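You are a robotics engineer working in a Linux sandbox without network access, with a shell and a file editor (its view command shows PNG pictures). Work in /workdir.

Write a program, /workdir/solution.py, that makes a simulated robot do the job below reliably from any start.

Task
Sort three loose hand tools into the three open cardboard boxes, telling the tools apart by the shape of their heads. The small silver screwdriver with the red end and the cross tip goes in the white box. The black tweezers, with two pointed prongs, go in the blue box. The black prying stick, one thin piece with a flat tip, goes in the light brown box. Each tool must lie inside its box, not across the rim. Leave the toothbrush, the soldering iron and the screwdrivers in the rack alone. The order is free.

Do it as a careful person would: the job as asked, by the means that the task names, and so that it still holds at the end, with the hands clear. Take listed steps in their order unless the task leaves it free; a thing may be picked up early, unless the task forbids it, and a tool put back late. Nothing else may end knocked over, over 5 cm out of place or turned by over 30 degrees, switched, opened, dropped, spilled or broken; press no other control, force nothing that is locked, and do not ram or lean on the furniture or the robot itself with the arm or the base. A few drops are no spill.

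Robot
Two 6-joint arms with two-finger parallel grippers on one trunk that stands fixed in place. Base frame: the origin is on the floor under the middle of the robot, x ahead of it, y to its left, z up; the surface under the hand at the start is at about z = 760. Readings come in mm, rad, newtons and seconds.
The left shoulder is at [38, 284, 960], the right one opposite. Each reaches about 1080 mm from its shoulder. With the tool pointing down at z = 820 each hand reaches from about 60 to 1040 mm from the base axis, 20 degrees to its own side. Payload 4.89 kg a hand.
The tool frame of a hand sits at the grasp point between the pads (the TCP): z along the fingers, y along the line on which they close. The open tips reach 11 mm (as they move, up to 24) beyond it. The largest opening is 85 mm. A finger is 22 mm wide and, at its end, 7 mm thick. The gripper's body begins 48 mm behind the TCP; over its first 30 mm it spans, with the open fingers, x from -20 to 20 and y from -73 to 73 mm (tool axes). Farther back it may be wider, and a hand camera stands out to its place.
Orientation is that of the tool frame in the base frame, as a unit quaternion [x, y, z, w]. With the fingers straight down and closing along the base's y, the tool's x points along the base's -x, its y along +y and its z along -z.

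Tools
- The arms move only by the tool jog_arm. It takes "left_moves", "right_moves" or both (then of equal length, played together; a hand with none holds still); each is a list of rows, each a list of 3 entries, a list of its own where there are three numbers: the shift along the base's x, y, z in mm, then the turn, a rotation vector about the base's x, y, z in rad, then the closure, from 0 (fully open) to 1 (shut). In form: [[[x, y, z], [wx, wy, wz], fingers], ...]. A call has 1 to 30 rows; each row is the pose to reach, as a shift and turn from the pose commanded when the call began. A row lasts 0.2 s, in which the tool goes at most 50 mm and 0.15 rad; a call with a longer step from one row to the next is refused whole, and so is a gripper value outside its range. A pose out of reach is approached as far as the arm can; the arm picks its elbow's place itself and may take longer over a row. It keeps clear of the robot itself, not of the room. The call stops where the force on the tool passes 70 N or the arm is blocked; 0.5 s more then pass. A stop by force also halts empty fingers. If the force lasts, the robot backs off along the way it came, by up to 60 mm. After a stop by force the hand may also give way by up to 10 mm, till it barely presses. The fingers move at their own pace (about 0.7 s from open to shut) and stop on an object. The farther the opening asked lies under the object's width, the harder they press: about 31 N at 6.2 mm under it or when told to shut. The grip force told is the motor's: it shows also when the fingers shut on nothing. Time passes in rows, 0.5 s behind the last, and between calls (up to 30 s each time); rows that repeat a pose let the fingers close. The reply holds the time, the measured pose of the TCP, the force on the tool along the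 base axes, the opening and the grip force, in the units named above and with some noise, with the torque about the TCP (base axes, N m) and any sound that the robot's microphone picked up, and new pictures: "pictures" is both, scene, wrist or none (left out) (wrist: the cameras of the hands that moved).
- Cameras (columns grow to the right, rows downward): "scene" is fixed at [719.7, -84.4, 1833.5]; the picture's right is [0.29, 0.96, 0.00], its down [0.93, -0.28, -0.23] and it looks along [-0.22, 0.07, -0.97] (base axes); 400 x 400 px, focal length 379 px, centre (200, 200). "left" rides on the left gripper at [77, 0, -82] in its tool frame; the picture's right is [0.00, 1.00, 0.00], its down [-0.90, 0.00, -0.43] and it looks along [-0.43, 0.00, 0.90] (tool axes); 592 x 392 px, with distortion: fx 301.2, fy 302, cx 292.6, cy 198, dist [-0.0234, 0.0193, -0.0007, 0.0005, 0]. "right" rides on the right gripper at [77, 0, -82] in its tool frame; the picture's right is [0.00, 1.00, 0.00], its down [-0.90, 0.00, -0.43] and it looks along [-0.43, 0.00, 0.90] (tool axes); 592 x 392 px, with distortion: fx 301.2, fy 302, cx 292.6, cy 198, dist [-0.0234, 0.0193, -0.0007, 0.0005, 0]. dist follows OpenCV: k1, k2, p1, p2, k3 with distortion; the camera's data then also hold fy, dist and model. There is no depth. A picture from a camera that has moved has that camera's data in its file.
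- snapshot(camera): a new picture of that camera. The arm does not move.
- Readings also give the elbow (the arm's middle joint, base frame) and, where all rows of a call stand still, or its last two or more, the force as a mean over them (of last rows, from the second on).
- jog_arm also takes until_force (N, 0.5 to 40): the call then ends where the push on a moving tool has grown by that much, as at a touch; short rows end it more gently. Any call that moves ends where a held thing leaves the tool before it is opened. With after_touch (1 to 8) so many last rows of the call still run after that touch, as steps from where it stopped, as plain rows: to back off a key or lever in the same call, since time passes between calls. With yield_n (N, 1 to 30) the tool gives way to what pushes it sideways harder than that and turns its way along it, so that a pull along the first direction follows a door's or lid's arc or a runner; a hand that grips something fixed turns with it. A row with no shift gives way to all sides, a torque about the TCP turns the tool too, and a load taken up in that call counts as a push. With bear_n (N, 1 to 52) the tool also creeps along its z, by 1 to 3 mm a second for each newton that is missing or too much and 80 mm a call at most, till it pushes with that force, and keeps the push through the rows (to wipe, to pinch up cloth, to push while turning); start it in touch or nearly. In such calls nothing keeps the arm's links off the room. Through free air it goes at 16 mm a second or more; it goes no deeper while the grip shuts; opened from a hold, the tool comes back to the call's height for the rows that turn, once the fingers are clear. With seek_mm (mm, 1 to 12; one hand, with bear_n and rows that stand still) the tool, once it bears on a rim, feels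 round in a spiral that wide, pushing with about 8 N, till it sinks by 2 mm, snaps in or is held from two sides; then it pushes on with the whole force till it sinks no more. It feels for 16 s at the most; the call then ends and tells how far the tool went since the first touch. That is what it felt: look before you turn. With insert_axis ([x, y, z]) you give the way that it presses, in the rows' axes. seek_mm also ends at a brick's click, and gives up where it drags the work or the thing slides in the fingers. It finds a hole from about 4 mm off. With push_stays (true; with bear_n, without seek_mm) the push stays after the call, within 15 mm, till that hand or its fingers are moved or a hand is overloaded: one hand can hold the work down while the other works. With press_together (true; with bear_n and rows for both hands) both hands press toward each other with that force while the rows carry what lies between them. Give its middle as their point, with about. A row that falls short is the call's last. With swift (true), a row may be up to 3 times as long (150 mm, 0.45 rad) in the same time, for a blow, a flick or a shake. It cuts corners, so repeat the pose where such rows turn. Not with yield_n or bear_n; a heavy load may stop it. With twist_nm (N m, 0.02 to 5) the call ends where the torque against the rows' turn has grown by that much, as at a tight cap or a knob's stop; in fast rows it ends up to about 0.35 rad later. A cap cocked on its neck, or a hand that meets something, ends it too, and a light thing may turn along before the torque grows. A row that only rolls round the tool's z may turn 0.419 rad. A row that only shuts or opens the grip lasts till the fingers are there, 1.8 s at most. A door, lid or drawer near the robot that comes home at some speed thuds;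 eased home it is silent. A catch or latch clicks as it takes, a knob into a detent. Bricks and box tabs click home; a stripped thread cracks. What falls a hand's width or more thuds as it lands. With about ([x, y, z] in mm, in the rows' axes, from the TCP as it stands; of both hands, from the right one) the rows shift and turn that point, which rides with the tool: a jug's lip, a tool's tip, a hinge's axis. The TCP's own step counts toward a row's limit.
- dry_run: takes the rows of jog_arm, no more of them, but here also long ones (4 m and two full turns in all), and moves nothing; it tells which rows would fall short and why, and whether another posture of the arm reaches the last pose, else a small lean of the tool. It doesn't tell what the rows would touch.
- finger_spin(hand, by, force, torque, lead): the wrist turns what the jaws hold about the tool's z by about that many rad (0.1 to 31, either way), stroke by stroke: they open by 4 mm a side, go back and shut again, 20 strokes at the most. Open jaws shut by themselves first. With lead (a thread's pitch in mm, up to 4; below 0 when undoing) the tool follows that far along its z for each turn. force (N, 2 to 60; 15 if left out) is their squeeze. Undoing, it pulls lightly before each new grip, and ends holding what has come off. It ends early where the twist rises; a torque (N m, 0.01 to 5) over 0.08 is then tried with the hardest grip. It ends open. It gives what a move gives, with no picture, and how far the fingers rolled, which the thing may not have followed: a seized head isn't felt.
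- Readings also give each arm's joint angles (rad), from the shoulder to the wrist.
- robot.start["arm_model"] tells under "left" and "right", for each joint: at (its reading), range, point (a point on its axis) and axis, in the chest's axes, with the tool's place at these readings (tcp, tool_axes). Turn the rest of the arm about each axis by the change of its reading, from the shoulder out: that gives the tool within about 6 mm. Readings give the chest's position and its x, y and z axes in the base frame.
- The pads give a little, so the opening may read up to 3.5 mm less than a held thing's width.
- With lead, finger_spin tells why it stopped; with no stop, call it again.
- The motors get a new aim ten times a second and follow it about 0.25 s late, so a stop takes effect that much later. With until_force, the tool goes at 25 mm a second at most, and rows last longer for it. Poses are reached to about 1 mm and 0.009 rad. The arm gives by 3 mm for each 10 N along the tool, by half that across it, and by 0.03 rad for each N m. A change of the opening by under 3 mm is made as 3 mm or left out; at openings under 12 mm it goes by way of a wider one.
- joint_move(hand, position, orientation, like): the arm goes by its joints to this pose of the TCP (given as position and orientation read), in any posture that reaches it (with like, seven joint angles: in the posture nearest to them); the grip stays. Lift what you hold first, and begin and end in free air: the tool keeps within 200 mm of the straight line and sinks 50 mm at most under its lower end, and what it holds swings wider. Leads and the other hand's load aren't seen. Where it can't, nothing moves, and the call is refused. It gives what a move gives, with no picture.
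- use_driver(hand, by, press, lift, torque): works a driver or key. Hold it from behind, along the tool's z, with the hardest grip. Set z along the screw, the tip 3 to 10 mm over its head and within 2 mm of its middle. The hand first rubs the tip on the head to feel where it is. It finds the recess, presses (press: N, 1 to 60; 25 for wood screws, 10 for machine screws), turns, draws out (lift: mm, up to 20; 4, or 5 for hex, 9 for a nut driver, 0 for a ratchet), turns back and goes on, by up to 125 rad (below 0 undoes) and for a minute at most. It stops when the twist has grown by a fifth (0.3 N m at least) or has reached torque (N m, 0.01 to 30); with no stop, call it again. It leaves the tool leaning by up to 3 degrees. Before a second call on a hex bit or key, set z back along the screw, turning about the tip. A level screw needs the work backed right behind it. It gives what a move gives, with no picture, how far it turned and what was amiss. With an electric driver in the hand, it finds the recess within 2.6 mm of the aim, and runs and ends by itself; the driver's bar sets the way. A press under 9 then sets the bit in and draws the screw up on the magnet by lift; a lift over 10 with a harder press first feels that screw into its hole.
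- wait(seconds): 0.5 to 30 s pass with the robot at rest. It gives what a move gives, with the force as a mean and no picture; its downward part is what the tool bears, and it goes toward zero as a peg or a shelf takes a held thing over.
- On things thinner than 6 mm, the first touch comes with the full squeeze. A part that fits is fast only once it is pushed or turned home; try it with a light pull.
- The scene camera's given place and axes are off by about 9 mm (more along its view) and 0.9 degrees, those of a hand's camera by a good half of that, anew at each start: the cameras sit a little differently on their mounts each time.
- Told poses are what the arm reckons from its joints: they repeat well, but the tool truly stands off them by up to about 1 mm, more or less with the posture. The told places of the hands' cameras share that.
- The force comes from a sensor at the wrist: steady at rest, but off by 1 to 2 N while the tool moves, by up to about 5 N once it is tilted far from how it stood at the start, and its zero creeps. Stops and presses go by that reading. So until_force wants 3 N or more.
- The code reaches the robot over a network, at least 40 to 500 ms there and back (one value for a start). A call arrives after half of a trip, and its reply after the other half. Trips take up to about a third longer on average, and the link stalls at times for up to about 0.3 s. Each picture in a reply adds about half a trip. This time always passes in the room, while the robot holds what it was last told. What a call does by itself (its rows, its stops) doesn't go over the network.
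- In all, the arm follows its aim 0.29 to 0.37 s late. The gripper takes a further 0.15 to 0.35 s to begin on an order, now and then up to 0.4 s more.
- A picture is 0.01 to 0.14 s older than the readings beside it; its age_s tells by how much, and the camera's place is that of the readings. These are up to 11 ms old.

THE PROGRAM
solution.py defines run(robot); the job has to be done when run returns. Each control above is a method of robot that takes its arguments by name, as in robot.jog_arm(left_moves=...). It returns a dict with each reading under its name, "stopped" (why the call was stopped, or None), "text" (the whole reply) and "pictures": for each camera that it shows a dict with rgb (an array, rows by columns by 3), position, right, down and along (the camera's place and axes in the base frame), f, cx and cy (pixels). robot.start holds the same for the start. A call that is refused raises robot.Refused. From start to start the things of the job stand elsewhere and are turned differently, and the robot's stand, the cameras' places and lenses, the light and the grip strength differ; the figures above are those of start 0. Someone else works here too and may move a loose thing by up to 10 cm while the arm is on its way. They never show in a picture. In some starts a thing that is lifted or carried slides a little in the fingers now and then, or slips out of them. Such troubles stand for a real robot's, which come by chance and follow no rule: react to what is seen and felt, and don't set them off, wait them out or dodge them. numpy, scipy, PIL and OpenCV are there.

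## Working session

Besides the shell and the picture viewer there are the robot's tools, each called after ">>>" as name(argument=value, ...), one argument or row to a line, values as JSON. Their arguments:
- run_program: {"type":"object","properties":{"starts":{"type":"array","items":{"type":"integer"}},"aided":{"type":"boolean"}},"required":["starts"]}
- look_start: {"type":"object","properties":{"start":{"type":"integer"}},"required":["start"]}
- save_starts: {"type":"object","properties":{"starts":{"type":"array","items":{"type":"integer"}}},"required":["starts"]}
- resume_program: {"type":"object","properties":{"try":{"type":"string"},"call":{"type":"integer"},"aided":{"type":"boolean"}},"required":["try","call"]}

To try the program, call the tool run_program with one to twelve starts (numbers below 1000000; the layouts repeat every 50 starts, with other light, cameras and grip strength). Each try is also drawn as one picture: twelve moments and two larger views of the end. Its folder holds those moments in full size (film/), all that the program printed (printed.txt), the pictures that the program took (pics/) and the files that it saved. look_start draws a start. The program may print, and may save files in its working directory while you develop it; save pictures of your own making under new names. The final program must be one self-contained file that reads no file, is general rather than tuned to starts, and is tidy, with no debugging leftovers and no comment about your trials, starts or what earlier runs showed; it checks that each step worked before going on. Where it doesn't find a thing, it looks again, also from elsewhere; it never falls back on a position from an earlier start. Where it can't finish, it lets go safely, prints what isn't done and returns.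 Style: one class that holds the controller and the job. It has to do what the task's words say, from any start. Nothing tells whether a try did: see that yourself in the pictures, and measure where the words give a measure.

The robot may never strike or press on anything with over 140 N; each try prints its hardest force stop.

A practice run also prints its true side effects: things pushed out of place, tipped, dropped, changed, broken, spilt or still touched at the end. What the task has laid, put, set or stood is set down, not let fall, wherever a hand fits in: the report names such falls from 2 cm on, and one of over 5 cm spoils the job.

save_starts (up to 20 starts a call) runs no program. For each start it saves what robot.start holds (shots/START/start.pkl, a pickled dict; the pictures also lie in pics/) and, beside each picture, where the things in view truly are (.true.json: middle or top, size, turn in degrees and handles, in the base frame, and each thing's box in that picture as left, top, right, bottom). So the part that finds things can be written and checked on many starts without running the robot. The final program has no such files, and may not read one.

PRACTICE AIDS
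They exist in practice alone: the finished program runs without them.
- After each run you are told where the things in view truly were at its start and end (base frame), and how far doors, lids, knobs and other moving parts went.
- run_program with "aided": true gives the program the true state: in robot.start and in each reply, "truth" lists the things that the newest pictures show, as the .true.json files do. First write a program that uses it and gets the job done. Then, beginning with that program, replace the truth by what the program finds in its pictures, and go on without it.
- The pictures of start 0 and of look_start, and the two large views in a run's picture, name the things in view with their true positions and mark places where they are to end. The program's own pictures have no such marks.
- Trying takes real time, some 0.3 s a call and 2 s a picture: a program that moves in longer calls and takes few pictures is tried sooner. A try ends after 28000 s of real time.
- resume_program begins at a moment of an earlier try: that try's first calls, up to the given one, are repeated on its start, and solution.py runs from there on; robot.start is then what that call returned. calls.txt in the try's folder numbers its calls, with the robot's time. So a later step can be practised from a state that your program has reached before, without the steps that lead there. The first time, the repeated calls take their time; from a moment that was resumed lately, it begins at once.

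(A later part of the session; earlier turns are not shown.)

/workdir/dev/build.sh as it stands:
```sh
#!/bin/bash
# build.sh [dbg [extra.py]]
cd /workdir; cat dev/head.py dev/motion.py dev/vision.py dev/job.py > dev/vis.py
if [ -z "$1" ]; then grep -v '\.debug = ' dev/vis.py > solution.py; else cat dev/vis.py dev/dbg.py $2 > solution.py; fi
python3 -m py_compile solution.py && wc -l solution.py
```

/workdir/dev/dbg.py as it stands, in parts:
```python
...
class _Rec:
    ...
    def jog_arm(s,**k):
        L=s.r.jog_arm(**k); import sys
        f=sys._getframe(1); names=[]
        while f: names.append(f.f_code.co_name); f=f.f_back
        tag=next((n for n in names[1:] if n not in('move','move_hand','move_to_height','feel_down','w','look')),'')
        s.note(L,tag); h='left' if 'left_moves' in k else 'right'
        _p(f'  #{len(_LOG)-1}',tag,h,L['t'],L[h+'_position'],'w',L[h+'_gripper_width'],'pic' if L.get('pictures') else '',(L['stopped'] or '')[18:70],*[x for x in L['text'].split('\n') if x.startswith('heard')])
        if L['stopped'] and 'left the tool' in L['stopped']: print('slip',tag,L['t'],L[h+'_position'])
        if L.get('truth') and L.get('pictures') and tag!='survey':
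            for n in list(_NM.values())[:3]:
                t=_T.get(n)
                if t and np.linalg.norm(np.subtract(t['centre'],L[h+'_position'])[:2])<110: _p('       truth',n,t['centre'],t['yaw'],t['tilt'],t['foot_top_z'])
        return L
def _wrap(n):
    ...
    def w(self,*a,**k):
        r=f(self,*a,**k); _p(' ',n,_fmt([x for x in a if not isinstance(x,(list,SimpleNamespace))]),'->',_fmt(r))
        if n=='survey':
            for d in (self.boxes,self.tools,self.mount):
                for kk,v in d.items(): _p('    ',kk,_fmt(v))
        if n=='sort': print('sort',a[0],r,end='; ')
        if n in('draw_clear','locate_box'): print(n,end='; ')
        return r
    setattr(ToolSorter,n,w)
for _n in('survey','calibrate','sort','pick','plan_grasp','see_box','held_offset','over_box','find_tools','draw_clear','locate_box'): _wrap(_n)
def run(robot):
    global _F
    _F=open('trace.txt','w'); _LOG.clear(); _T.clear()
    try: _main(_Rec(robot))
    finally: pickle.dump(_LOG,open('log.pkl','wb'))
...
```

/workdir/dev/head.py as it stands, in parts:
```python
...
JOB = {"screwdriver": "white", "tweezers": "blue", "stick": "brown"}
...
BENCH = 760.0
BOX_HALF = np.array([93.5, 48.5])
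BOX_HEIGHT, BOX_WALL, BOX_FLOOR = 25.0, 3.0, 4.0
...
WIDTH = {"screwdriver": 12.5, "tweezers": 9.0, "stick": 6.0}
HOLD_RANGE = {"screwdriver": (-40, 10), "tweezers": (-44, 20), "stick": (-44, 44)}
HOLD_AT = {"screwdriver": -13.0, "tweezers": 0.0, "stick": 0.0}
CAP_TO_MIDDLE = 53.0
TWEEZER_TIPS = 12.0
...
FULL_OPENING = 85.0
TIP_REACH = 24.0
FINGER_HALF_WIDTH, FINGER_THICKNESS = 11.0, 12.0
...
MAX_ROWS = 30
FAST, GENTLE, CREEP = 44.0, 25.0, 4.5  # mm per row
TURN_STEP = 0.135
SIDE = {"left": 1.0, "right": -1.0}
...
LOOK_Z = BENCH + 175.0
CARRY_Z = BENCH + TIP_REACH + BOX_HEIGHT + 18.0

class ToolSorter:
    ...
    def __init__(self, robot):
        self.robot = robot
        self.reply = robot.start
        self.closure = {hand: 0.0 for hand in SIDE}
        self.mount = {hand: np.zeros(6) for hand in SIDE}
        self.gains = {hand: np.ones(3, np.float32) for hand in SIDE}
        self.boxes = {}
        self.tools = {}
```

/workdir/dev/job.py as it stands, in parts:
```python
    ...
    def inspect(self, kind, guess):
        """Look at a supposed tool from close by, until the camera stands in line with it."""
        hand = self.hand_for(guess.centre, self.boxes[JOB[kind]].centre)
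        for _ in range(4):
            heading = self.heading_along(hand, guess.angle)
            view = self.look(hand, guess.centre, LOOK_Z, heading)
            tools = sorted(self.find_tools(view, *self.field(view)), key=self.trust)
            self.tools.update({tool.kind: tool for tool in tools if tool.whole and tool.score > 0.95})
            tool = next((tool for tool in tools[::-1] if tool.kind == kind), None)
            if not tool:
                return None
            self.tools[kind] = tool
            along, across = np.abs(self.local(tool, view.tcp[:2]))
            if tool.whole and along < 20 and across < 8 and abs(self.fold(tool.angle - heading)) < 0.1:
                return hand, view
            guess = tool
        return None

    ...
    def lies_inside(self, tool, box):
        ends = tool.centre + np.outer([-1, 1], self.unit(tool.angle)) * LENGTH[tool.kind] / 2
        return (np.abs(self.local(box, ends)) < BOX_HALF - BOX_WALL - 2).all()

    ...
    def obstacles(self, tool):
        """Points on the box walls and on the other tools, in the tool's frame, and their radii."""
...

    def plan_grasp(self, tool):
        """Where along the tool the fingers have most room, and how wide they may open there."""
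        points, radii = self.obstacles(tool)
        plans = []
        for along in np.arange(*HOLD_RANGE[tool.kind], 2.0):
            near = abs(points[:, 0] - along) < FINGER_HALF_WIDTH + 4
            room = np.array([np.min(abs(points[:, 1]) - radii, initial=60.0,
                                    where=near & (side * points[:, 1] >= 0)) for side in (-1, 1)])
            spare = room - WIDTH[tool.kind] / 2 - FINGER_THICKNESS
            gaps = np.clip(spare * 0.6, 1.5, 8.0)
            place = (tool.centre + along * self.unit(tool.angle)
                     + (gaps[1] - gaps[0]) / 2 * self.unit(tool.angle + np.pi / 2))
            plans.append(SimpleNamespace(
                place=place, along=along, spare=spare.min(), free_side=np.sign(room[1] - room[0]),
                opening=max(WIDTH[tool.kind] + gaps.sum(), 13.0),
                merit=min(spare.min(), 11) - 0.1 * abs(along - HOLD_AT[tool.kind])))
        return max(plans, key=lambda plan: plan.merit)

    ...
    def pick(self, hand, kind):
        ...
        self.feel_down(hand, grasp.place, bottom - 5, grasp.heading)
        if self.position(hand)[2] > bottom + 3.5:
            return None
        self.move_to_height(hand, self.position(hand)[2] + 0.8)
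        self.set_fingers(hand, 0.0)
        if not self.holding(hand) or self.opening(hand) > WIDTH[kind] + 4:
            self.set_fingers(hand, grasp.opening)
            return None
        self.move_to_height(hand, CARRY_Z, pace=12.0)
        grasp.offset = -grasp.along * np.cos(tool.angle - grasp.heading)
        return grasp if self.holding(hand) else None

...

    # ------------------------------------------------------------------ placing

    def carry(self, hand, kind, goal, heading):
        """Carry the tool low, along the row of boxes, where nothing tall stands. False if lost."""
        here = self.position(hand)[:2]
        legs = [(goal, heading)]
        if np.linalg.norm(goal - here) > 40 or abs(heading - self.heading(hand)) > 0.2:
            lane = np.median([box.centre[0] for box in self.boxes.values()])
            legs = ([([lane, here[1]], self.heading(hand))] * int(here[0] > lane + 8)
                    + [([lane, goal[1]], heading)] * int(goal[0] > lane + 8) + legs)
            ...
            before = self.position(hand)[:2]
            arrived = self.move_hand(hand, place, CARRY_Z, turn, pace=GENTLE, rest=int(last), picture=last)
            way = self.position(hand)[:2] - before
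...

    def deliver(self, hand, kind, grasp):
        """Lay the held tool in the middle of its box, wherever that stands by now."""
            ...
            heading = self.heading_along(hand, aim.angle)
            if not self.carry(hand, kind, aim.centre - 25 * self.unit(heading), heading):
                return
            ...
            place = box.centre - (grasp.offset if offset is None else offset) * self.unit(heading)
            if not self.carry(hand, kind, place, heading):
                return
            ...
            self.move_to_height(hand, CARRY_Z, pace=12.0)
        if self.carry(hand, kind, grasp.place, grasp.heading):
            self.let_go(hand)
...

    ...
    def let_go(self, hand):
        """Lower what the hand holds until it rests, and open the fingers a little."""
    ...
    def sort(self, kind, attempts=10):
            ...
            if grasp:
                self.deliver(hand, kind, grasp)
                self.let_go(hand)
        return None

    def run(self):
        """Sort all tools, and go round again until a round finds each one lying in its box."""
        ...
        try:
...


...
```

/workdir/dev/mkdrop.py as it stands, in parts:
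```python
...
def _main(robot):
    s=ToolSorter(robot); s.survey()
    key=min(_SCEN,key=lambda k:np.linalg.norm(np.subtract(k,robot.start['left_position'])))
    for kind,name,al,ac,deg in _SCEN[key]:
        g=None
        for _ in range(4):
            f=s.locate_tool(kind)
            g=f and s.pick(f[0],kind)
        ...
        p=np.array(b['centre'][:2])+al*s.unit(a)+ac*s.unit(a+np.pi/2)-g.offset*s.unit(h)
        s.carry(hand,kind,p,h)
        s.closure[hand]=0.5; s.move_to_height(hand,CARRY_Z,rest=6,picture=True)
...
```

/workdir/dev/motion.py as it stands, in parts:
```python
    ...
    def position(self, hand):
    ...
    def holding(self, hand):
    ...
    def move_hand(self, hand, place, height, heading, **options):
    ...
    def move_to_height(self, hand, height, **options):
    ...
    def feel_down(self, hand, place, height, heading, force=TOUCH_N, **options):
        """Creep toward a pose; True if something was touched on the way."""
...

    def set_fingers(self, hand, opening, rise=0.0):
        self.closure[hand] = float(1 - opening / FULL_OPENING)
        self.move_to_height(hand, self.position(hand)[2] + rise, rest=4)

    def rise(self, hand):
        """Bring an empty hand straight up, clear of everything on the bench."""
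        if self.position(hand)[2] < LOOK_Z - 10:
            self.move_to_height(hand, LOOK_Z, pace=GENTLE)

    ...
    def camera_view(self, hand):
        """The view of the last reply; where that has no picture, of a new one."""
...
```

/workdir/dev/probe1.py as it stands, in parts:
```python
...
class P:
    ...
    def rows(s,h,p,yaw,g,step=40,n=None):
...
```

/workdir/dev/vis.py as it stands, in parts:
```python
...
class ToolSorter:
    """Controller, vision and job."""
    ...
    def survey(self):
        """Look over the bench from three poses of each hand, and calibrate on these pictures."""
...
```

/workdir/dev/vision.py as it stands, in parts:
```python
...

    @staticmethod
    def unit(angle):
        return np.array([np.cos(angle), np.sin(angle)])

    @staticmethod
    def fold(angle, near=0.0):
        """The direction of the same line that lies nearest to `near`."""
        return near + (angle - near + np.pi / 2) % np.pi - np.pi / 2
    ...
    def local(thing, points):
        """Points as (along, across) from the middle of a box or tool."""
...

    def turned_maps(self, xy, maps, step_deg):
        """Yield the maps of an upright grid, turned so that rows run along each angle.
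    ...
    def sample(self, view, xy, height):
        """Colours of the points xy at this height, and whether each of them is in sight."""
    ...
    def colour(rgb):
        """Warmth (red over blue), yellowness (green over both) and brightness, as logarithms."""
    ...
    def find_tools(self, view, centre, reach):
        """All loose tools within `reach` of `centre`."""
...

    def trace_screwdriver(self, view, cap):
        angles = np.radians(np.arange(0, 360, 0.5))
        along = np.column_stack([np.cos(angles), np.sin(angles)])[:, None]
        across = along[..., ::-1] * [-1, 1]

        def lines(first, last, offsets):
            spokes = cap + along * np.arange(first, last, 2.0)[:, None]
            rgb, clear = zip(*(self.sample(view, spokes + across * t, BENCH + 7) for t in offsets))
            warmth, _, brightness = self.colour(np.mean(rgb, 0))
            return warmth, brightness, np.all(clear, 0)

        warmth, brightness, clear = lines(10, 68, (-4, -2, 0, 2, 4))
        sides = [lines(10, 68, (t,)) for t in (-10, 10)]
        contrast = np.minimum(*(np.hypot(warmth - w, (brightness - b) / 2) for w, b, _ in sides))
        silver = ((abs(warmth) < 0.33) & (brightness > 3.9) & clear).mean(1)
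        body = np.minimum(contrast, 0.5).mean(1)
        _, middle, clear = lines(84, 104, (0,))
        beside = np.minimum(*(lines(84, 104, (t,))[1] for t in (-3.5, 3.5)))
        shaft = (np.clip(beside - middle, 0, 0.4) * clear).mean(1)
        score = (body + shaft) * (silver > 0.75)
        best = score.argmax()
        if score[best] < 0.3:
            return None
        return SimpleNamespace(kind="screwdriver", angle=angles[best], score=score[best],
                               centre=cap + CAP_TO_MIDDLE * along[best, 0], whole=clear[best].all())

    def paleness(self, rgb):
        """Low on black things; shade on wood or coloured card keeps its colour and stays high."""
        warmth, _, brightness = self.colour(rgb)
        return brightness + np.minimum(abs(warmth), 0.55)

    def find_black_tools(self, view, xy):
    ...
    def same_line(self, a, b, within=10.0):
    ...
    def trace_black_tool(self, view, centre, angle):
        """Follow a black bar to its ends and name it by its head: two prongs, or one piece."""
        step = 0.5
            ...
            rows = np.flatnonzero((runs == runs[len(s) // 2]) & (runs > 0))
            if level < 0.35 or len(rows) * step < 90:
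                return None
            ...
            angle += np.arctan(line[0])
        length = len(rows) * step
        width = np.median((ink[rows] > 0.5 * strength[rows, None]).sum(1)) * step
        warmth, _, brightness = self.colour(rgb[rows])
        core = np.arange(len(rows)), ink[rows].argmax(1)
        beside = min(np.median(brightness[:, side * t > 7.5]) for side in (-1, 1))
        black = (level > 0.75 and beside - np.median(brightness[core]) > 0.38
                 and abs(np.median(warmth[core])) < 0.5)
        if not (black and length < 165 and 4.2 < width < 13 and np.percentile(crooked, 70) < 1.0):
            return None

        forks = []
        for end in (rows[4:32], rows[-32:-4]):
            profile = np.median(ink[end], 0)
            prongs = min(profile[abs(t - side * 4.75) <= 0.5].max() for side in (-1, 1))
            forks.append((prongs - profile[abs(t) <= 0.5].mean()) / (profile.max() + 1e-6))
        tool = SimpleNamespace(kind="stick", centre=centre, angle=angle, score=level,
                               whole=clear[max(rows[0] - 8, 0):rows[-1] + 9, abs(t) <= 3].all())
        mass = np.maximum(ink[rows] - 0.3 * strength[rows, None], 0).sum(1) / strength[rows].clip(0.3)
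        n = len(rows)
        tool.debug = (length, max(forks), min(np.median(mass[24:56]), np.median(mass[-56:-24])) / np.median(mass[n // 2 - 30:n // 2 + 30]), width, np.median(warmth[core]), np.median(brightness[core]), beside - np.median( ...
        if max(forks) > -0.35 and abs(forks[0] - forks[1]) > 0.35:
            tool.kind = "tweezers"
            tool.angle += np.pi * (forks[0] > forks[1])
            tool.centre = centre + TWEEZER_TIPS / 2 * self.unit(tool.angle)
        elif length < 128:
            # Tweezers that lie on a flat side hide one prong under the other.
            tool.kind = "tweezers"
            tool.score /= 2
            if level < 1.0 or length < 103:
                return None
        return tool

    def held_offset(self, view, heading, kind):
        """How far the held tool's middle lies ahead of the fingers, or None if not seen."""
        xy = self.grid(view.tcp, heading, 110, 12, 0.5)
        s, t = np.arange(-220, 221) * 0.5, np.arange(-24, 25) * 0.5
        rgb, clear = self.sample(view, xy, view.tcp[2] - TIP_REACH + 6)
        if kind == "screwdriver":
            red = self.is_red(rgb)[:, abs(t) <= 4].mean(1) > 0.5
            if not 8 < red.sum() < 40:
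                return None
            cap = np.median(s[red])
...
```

```bash
cd /workdir && python3 - <<'E'
s=open('dev/vision.py').read()
a=s.index("    def trace_screwdriver(self, view, cap):"); b=s.index("    def paleness(self, rgb):")
s=s[:a]+'''    def trace_screwdriver(self, view, cap):
        """Try all directions from a red cap; body and shaft must each begin and end where due."""
        angles = np.radians(np.arange(0, 360, 0.5))
        along = np.column_stack([np.cos(angles), np.sin(angles)])[:, None]
        across = along[..., ::-1] * [-1, 1]
        s = np.arange(10, 142, 2.0)
        spokes = cap + along * s[:, None]

        def band(*offsets):
            rgb, clear = zip(*(self.sample(view, spokes + across * t, BENCH + 7) for t in offsets))
            warmth, _, brightness = self.colour(np.mean(rgb, 0))
            return warmth, brightness, np.all(clear, 0)

        def mean(values, first, last):
            return values[:, (s >= first) & (s < last)].mean(1)

        warmth, brightness, clear = band(-4, -2, 0, 2, 4)
        silver = mean((abs(warmth) < 0.33) & (brightness > 3.9) & clear, 10, 68) > 0.75
        contrast = np.minimum(*(np.hypot(warmth - w, (brightness - b) / 2)
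                                for w, b, _ in (band(-10), band(10)))).clip(0, 0.5) * clear
        ridge = (np.minimum(band(-3)[1], band(3)[1]) - band(0)[1]).clip(0, 0.9) * clear
        body = mean(contrast, 10, 68) - mean(contrast, 88, 120)
        shaft = mean(ridge, 86, 104) - np.maximum(mean(ridge, 50, 74), mean(ridge, 124, 142))
        score = (body + shaft) * silver
        best = score.argmax()
        if score[best] < 0.25:
            return None
        return SimpleNamespace(kind="screwdriver", centre=cap + CAP_TO_MIDDLE * along[best, 0],
                               angle=angles[best], score=score[best], whole=mean(clear, 84, 104)[best] == 1)

'''+s[b:]
a=s.index("        length = len(rows) * step\n        width ="); b=s.index("    def held_offset(")
s=s[:a]+'''        width = np.median((ink[rows] > 0.5 * strength[rows, None]).sum(1)) * step
        warmth, _, brightness = self.colour(rgb[rows])
        core = np.arange(len(rows)), ink[rows].argmax(1)
        beside = min(np.median(brightness[:, side * t > 7.5]) for side in (-1, 1))
        black = level > 0.82 and beside - np.median(brightness[core]) > 0.38
        if not (black and len(rows) * step < 170 and 4.2 < width < 13 and np.percentile(crooked, 70) < 1):
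            return None
        tool = SimpleNamespace(centre=centre, angle=angle, score=level,
                               whole=clear[max(rows[0] - 8, 0):rows[-1] + 9, abs(t) <= 3].all())
        return self.name_by_head(tool, ink[rows], t, abs(np.median(warmth[core])))

    def name_by_head(self, tool, ink, t, tint):
        """Two prongs make tweezers, one even piece the stick. None for a bar that is neither.

        `ink` is the bar's darkness, with rows along it and columns at the offsets `t`.
        Tweezers on their side hide one prong under the other, and are known by their long taper.
        """
        length = len(ink) * (t[1] - t[0])
        forks = []
        for end in (ink[4:32], ink[-32:-4]):
            profile = np.median(end, 0)
            prongs = min(profile[abs(t - side * 4.75) <= 0.5].max() for side in (-1, 1))
            forks.append((prongs - profile[abs(t) <= 0.5].mean()) / (profile.max() + 1e-6))
        darkest = ink[:, abs(t) <= 6.5].max(1, keepdims=True).clip(0.3)
        widths = (ink / darkest - 0.3).clip(0).sum(1)
        middle = np.median(widths[len(ink) // 2 - 30:len(ink) // 2 + 30]) + 1e-6
        tapers = np.median(widths[24:56]) / middle, np.median(widths[-56:-24]) / middle
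        tool.debug = (length, max(forks), min(tapers), tint)
        if max(forks) > -0.35 and abs(forks[0] - forks[1]) > 0.35 and tint < 0.55:
            head = np.argmax(forks)
        elif tint > 0.32 or min(tapers) > 1.25:
            return None
        elif min(tapers) + tool.whole * (length - 130) / 100 < 0.8:
            head = np.argmin(tapers)
            tool.score /= 2
        else:
            tool.kind = "stick"
            return tool
        tool.kind = "tweezers"
        tool.angle += np.pi * (head == 0)
        tool.centre = tool.centre + TWEEZER_TIPS / 2 * self.unit(tool.angle)
        return tool

'''+s[b:]
s=s.replace('"""Follow a black bar to its ends and name it by its head: two prongs, or one piece."""','"""Follow a black bar to its ends. Returns the tool that it is, or None."""')
open('dev/vision.py','w').write(s)

s=open('dev/head.py').read()
s=s.replace("CARRY_Z = BENCH + TIP_REACH + BOX_HEIGHT + 18.0","RIM_Z = BENCH + TIP_REACH + BOX_HEIGHT\nCARRY_Z = RIM_Z + 18.0")
s=s.replace("        self.tools = {}\n","        self.tools = {}\n        self.blocked = []  # places where the hand met something on its way down\n        self.unconfirmed = None  # the last tool that the look just before the grip did not show\n")
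open('dev/head.py','w').write(s)

s=open('dev/motion.py').read()
s=s.replace('''        """Bring an empty hand straight up, clear of everything on the bench."""
''','''        """Set down what the hand holds, and bring it straight up, clear of everything."""
        self.let_go(hand)
''')
open('dev/motion.py','w').write(s)

s=open('dev/job.py').read()
s=s.replace('''            self.tools.update({tool.kind: tool for tool in tools if tool.whole and tool.score > 0.95})
''','''            for other in tools:
                known = self.tools.get(other.kind, other)
                if other.whole and other.score > 0.95 and np.linalg.norm(other.centre - known.centre) < 130:
                    self.tools[other.kind] = other
''')
s=s.replace("< BOX_HALF - BOX_WALL - 2).all()","< BOX_HALF - BOX_WALL - 1).all()")
a=s.index("    def plan_grasp(self, tool):"); b=s.index("    # ------------------------------------------------------------------ placing")
s=s[:a]+'''    def room_beside(self, tool, along):
        """Free width to the right and the left of the tool's axis, where the fingers would stand."""
        points, radii = self.obstacles(tool)
        near = abs(points[:, 0] - along) < FINGER_HALF_WIDTH + 4
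        return np.array([np.min(abs(points[:, 1]) - radii, initial=60.0,
                                where=near & (side * points[:, 1] >= 0)) for side in (-1, 1)])

    def plan_grasp(self, tool):
        """Where along the tool the fingers have most room, and how wide they may open there.

        Tall things stand at the back of the bench, so after meeting one, only places nearer
        to the robot count. None if there is no such place.
        """
        plans = []
        for along in np.arange(*HOLD_RANGE[tool.kind], 2.0):
            spare = self.room_beside(tool, along) - WIDTH[tool.kind] / 2 - FINGER_THICKNESS
            gaps = np.clip(spare * 0.6, 1.5, 8.0)
            place = self.point_on(tool, along, (gaps[1] - gaps[0]) / 2)
            if not any(np.linalg.norm(place - met) < 100 and place[0] > met[0] - 18 for met in self.blocked):
                plans.append(SimpleNamespace(
                    place=place, along=along, spare=spare.min(),
                    opening=max(WIDTH[tool.kind] + gaps.sum(), 13.0),
                    merit=min(spare.min(), 11) - 0.1 * abs(along - HOLD_AT[tool.kind])))
        return max(plans, key=lambda plan: plan.merit, default=None)

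    def floor_under(self, place):
        in_box = any((abs(self.local(box, place)) < BOX_HALF).all() for box in self.boxes.values())
        return BENCH + BOX_FLOOR * in_box

    def lane(self):
        """The x of the row of boxes. Nothing tall stands on this line or in front of it."""
        return np.median([box.centre[0] for box in self.boxes.values()])

    def pick(self, hand, kind):
        """Take the tool that the hand stands over. Returns the grasp, or None if it failed."""
        tool = self.tools[kind]
        grasp = self.plan_grasp(tool)
        if not grasp:
            return self.draw(hand, tool, [self.point_on(tool, HOLD_AT[kind])], np.array([-30.0, 0.0]))
        if grasp.spare < 2:
            return self.pick_from_rim(hand, tool) or self.draw_from_wall(hand, tool)
        heading = self.fold(tool.angle, self.heading(hand))
        self.closure[hand] = self.closure_for(max(grasp.opening, 30))
        hover = grasp.place if self.blocked else tool.centre
        if self.feel_down(hand, hover, CARRY_Z + 5, heading, rest=1, picture=True):
            return self.note_block(hover)
        if not self.confirm(tool, self.camera_view(hand)):
            return None
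        grasp = self.plan_grasp(tool) or grasp
        self.closure[hand] = self.closure_for(grasp.opening)
        heading = self.fold(tool.angle, heading)
        bottom = self.floor_under(grasp.place) + TIP_REACH
        if not self.feel_down(hand, grasp.place, CARRY_Z, heading, rest=1):
            self.feel_down(hand, grasp.place, bottom - 5, heading)
        if self.position(hand)[2] > bottom + 3.5:
            return self.note_block(grasp.place)
        self.move_to_height(hand, self.position(hand)[2] + 0.8)
        return self.grip(hand, tool, grasp)

    def note_block(self, place):
        if place[0] > self.lane() + 30:
            self.blocked.append(place)

    def confirm(self, tool, view):
        """Refine the tool's line from just above it. False if it seems to have been moved."""
        for seen in self.find_tools(view, tool.centre, (15, 15)):
            along, across = self.local(tool, seen.centre)
            if (self.same_line(seen, tool, 7.0) and abs(along) < 18
                    and (seen.kind == "screwdriver") == (tool.kind == "screwdriver")):
                tool.centre = self.point_on(tool, 0.0, across)
                tool.angle = self.fold(seen.angle, tool.angle)
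                return True
        before, self.unconfirmed = self.unconfirmed, tool
        return before is not None and np.linalg.norm(before.centre - tool.centre) < 5

    def grip(self, hand, tool, grasp):
        """Shut the lowered fingers and lift. Returns the grasp, or None if they hold no tool."""
        self.set_fingers(hand, 0.0)
        if not self.holding(hand) or self.opening(hand) > WIDTH[tool.kind] + 4:
            self.set_fingers(hand, grasp.opening)
            return None
        grasp.heading = self.heading(hand)
        grasp.offset = -grasp.along * np.cos(tool.angle - grasp.heading)
        grasp.height = max(CARRY_Z, self.position(hand)[2] + 36)
        self.move_to_height(hand, grasp.height, pace=LIFT)
        return grasp if self.holding(hand) else None

    def pick_from_rim(self, hand, tool):
        """Grip just above the wall that comes nearest to the tool, in case it rests on that."""
        points, _ = self.obstacles(tool)
        along = np.clip(points[:, 0], *HOLD_RANGE[tool.kind])
        apart = np.hypot(points[:, 0] - along, points[:, 1]) + 0.03 * abs(along - HOLD_AT[tool.kind])
        grasp = SimpleNamespace(along=along[apart.argmin()], opening=WIDTH[tool.kind] + 16)
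        grasp.place = self.point_on(tool, grasp.along)
        self.closure[hand] = self.closure_for(grasp.opening)
        if self.feel_down(hand, grasp.place, RIM_Z + 1.5, self.fold(tool.angle, self.heading(hand)), rest=1):
            self.move_to_height(hand, self.position(hand)[2] + 1.5)
        return self.grip(hand, tool, grasp)

    def draw_from_wall(self, hand, tool):
        """Draw a tool away from what it lies against, so that a finger fits between them."""
        room = self.room_beside(tool, HOLD_AT[tool.kind])
        side = 1 if room[1] > room[0] else -1
        farthest = FINGER_HALF_WIDTH + WIDTH[tool.kind] / 2 - 1.5
        offsets = np.clip(FINGER_HALF_WIDTH - room.min() + np.array([2.0, 4.5]), 0, farthest)
        places = [self.point_on(tool, HOLD_AT[tool.kind], side * offset) for offset in offsets]
        self.draw(hand, tool, places, 24 * side * self.unit(tool.angle + np.pi / 2))

    def draw(self, hand, tool, places, shift):
        """Slide a tool with the shut finger tips, at the first place where they get down to it."""
        heading = self.fold(tool.angle + np.pi / 2)
        self.rise(hand)
        self.closure[hand] = 1.0
        self.move_hand(hand, places[0], LOOK_Z, heading)
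        for place in places:
            self.feel_down(hand, place, self.position(hand)[2], heading)
            self.feel_down(hand, place, BENCH + TIP_REACH, heading)
            height = self.position(hand)[2]
            if abs(height - RIM_Z) > 2.5 and height < RIM_Z + WIDTH[tool.kind] + 3:
                self.move_hand(hand, place + shift, height, heading, pace=3.0, bear_n=2.5)
                return
            self.move_to_height(hand, height + 8)

'''+s[b:]
s=s.replace('''    def carry(self, hand, kind, goal, heading):
        """Carry the tool low, along the row of boxes, where nothing tall stands. False if lost."""
        here = self.position(hand)[:2]
''','''    def carry(self, hand, kind, goal, height, heading):
        """Carry the tool low, along the row of boxes, where nothing tall stands. False if lost."""
        here, lane = self.position(hand)[:2], self.lane()
''').replace('''            lane = np.median([box.centre[0] for box in self.boxes.values()])
            legs = (''','''            legs = (''')
s=s.replace("self.move_hand(hand, place, CARRY_Z, turn, pace=GENTLE","self.move_hand(hand, place, height, turn, pace=GENTLE")
s=s.replace("aim.centre - 25 * self.unit(heading), heading)","aim.centre - 25 * self.unit(heading), grasp.height, heading)")
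s=s.replace("self.carry(hand, kind, place, heading)","self.carry(hand, kind, place, grasp.height, heading)")
s=s.replace("self.move_to_height(hand, CARRY_Z, pace=12.0)","self.move_to_height(hand, grasp.height, pace=LIFT)")
s=s.replace("self.carry(hand, kind, grasp.place, grasp.heading)","self.carry(hand, kind, grasp.place, grasp.height, grasp.heading)")
s=s.replace('''                self.deliver(hand, kind, grasp)
                self.let_go(hand)
''','''                self.blocked.clear()
                self.deliver(hand, kind, grasp)
''')
a=s.index("    def run(self):"); b=s.index("\n\ndef run(robot)")
s=s[:a]+'''    def unless_refused(self, step, *arguments):
        try:
            return step(*arguments)
        except self.robot.Refused as refusal:
            print("The robot refused a move:", refusal)
            return None

    def run(self):
        """Sort all tools, and go round again until a round finds each one lying in its box."""
        self.unless_refused(self.survey)
        for _ in range(3):
            results = {kind: self.unless_refused(self.sort, kind) for kind in JOB}
            if all(handled == 0 for handled in results.values()):
                break
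        for hand in SIDE:
            self.unless_refused(self.park, hand)
        for kind, name in JOB.items():
            print("NOT DONE:" if results[kind] is None else "Done:", f"the {kind} in the {name} box")
'''+s[b:]
open('dev/job.py','w').write(s)

s=open('dev/motion.py').read()
s=s.replace('''    def set_fingers(self, hand, opening, rise=0.0):
        self.closure[hand] = float(1 - opening / FULL_OPENING)
''','''    @staticmethod
    def closure_for(opening):
        return float(np.clip(1 - opening / FULL_OPENING, 0, 1))

    def set_fingers(self, hand, opening, rise=0.0):
        self.closure[hand] = self.closure_for(opening)
''')
open('dev/motion.py','w').write(s)
s=open('dev/head.py').read()
s=s.replace("FAST, GENTLE, CREEP = 44.0, 25.0, 4.5  # mm per row","FAST, GENTLE, LIFT, CREEP = 44.0, 25.0, 12.0, 4.5  # mm per row")
open('dev/head.py','w').write(s)
s=open('dev/vision.py').read()
s=s.replace('''    def turned_maps(self, xy, maps, step_deg):''','''    def point_on(self, thing, along, across=0.0):
        return thing.centre + along * self.unit(thing.angle) + across * self.unit(thing.angle + np.pi / 2)

    def turned_maps(self, xy, maps, step_deg):''')
s=s.replace("tool.centre = tool.centre + TWEEZER_TIPS / 2 * self.unit(tool.angle)","tool.centre = self.point_on(tool, TWEEZER_TIPS / 2)")
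open('dev/vision.py','w').write(s)
s=open('dev/dbg.py').read()
s=s.replace("if n in('draw_clear','locate_box'): print(n,end='; ')","if n in('draw','locate_box','note_block'): print(n,end='; ')\n        if n=='pick_from_rim': print('rim',bool(r),end='; ')\n        if n=='confirm' and not r: print('unconfirmed',end='; ')")
s=s.replace("'draw_clear','locate_box'): _wrap","'draw','locate_box','note_block','pick_from_rim','confirm'): _wrap")
s=s.replace("'feel_down','w','look')","'feel_down','w','look','<dictcomp>')")
open('dev/dbg.py','w').write(s)
E
sed -i 's/s.carry(hand,kind,p,h)/s.carry(hand,kind,p,g.height,h)/' dev/mkdrop.py
dev/build.sh dbg && python3 dev/t3.py '00[4567]_start*' | cut -c1-200
```

```text
997 solution.py
('false', 'far') 1 {'tweezers': 1} | len 94 94 94 94 94 | fork 0.14 0.14 0.14 0.14 0.14 | taper 0.92 0.92 0.92 0.92 0.92
('false', 'off') 1 {'tweezers': 1} | len 98 98 98 98 98 | fork -0.93 -0.93 -0.93 -0.93 -0.93 | taper 0.96 0.96 0.96 0.96 0.96
('nylon', 'far') 57 {'stick': 57} | len 130 132 136 137 148 | fork -0.90 -0.85 -0.72 -0.61 -0.50 | taper 0.74 0.92 0.96 1.01 1.10
('nylon', 'look') 54 {'stick': 54} | len 136 136 137 138 138 | fork -0.87 -0.84 -0.79 -0.66 -0.50 | taper 0.85 0.91 0.99 1.04 1.12
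('nylon', 'near') 16 {'stick': 16} | len 134 135 136 138 140 | fork -0.85 -0.84 -0.79 -0.73 -0.45 | taper 0.80 0.85 0.92 0.99 1.00
('nylon', 'off') 11 {'stick': 11} | len 136 136 136 139 140 | fork -0.81 -0.77 -0.69 -0.65 -0.55 | taper 0.83 0.92 0.95 0.98 1.05
('nylon_side', 'far') 1 {'stick': 1} | len 137 137 137 137 137 | fork -0.86 -0.86 -0.86 -0.86 -0.86 | taper 1.00 1.00 1.00 1.00 1.00
('nylon_side', 'look') 4 {'stick': 4} | len 134 134 138 140 140 | fork -0.81 -0.79 -0.73 -0.72 -0.72 | taper 0.96 0.96 0.97 1.03 1.06
('nylon_side', 'off') 1 {'stick': 1} | len 138 138 138 138 138 | fork -0.76 -0.76 -0.76 -0.76 -0.76 | taper 0.91 0.91 0.91 0.91 0.91
('nylon_up', 'look') 6 {'stick': 6} | len 150 150 151 151 152 | fork -0.87 -0.85 -0.81 -0.78 -0.78 | taper 0.97 0.97 1.00 1.03 1.03
('nylon_up', 'near') 1 {'stick': 1} | len 164 164 164 164 164 | fork -0.76 -0.76 -0.76 -0.76 -0.76 | taper 1.03 1.03 1.03 1.03 1.03
('tweez', 'far') 57 {'tweezers': 57} | len 102 109 115 118 120 | fork -0.08 0.09 0.37 0.62 0.82 | taper 0.52 0.59 0.68 0.76 0.85
('tweez', 'look') 55 {'tweezers': 55} | len 106 111 118 121 124 | fork -0.11 0.35 0.52 0.77 0.87 | taper 0.42 0.47 0.59 0.84 0.98
('tweez', 'near') 15 {'tweezers': 15} | len 116 119 120 123 128 | fork -0.23 0.20 0.57 0.82 0.89 | taper 0.59 0.60 0.94 1.28 1.34
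('tweez', 'off') 10 {'tweezers': 10} | len 116 116 120 122 123 | fork 0.61 0.68 0.82 0.91 0.93 | taper 0.58 0.60 0.68 0.81 0.93
('tweez_side', 'far') 1 {'tweezers': 1} | len 118 118 118 118 118 | fork -0.92 -0.92 -0.92 -0.92 -0.92 | taper 0.78 0.78 0.78 0.78 0.78
('tweez_side', 'look') 6 {'tweezers': 6} | len 122 123 123 124 125 | fork -0.90 -0.90 -0.88 -0.87 -0.86 | taper 0.59 0.61 0.64 0.71 0.77
('tweez_side', 'near') 3 {'tweezers': 3} | len 130 130 130 132 132 | fork -0.82 -0.82 -0.81 -0.70 -0.67 | taper 0.55 0.56 0.60 0.61 0.61
('tweez_side', 'off') 2 {'tweezers': 2} | len 126 127 128 129 129 | fork -0.95 -0.94 -0.91 -0.89 -0.88 | taper 0.58 0.58 0.62 0.65 0.66
('tweez_side_up', 'far') 6 {'tweezers': 5, 'stick': 1} | len 120 120 123 126 126 | fork -0.94 -0.91 -0.84 -0.71 -0.70 | taper 0.59 0.63 0.76 0.87 0.92
('tweez_side_up', 'look') 8 {'tweezers': 8} | len 112 124 130 132 134 | fork -0.99 -0.97 -0.94 -0.89 -0.86 | taper 0.59 0.60 0.65 0.69 0.71
('tweez_side_up', 'near') 2 {'tweezers': 2} | len 106 109 117 125 128 | fork -0.95 -0.94 -0.91 -0.87 -0.86 | taper 0.64 0.64 0.66 0.68 0.69
('tweez_side_up', 'off') 5 {'tweezers': 5} | len 128 128 128 131 132 | fork -0.98 -0.97 -0.96 -0.95 -0.95 | taper 0.61 0.62 0.65 0.66 0.67
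```

```bash
cd /workdir && python3 - <<'E'
s=open('dev/vision.py').read()
s=s.replace("if level < 0.35 or len(rows) * step < 90:","if level < 0.35 or len(rows) * step < 90:")
s=s.replace("        if not (black and len(rows) * step < 170 and 4.2 < width < 13 and np.percentile(crooked, 70) < 1):\n",
"        straight = np.percentile(crooked, 70) < 1.0\n        if not (black and straight and 100 < len(rows) * step < 170 and 4.2 < width < 13):\n")
open('dev/vision.py','w').write(s)
s=open('dev/mkdrop.py').read()
s=s.replace("""    s=ToolSorter(robot); s.survey()
    key=min(_SCEN,key=lambda k:np.linalg.norm(np.subtract(k,robot.start['left_position'])))
""","""    s=ToolSorter(robot)
    key=tuple(robot.start['left_position'])
    key=next((k for k in _SCEN if np.linalg.norm(np.subtract(k,key))<0.5),None)
    if key is None: return s.run()
    s.survey()
""")
open('dev/mkdrop.py','w').write(s)
E
cat > dev/scen.py <<'E'
SCEN={
 2:[('tweezers','brown',0,0,90),('tweezers','brown',0,-56,0),('tweezers','blue',0,47,10),('tweezers','brown',10,-40,5),('tweezers','brown',0,-47,30),('tweezers','blue',20,55,-8)],
 3:[('stick','brown',0,47,25),('stick','brown',0,0,90),('stick','brown',0,30,50),('stick','brown',0,47,2),('stick','brown',-10,50,-12),('stick','brown',0,40,12)],
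 9:[('screwdriver','white',0,-47,20),('screwdriver','white',0,-57,0),('screwdriver','white',0,-50,-10),('screwdriver','white',30,-47,-30)],
}
E
python3 dev/mkdrop.py && dev/build.sh dbg dev/extra.py
```

```text
1029 solution.py
```

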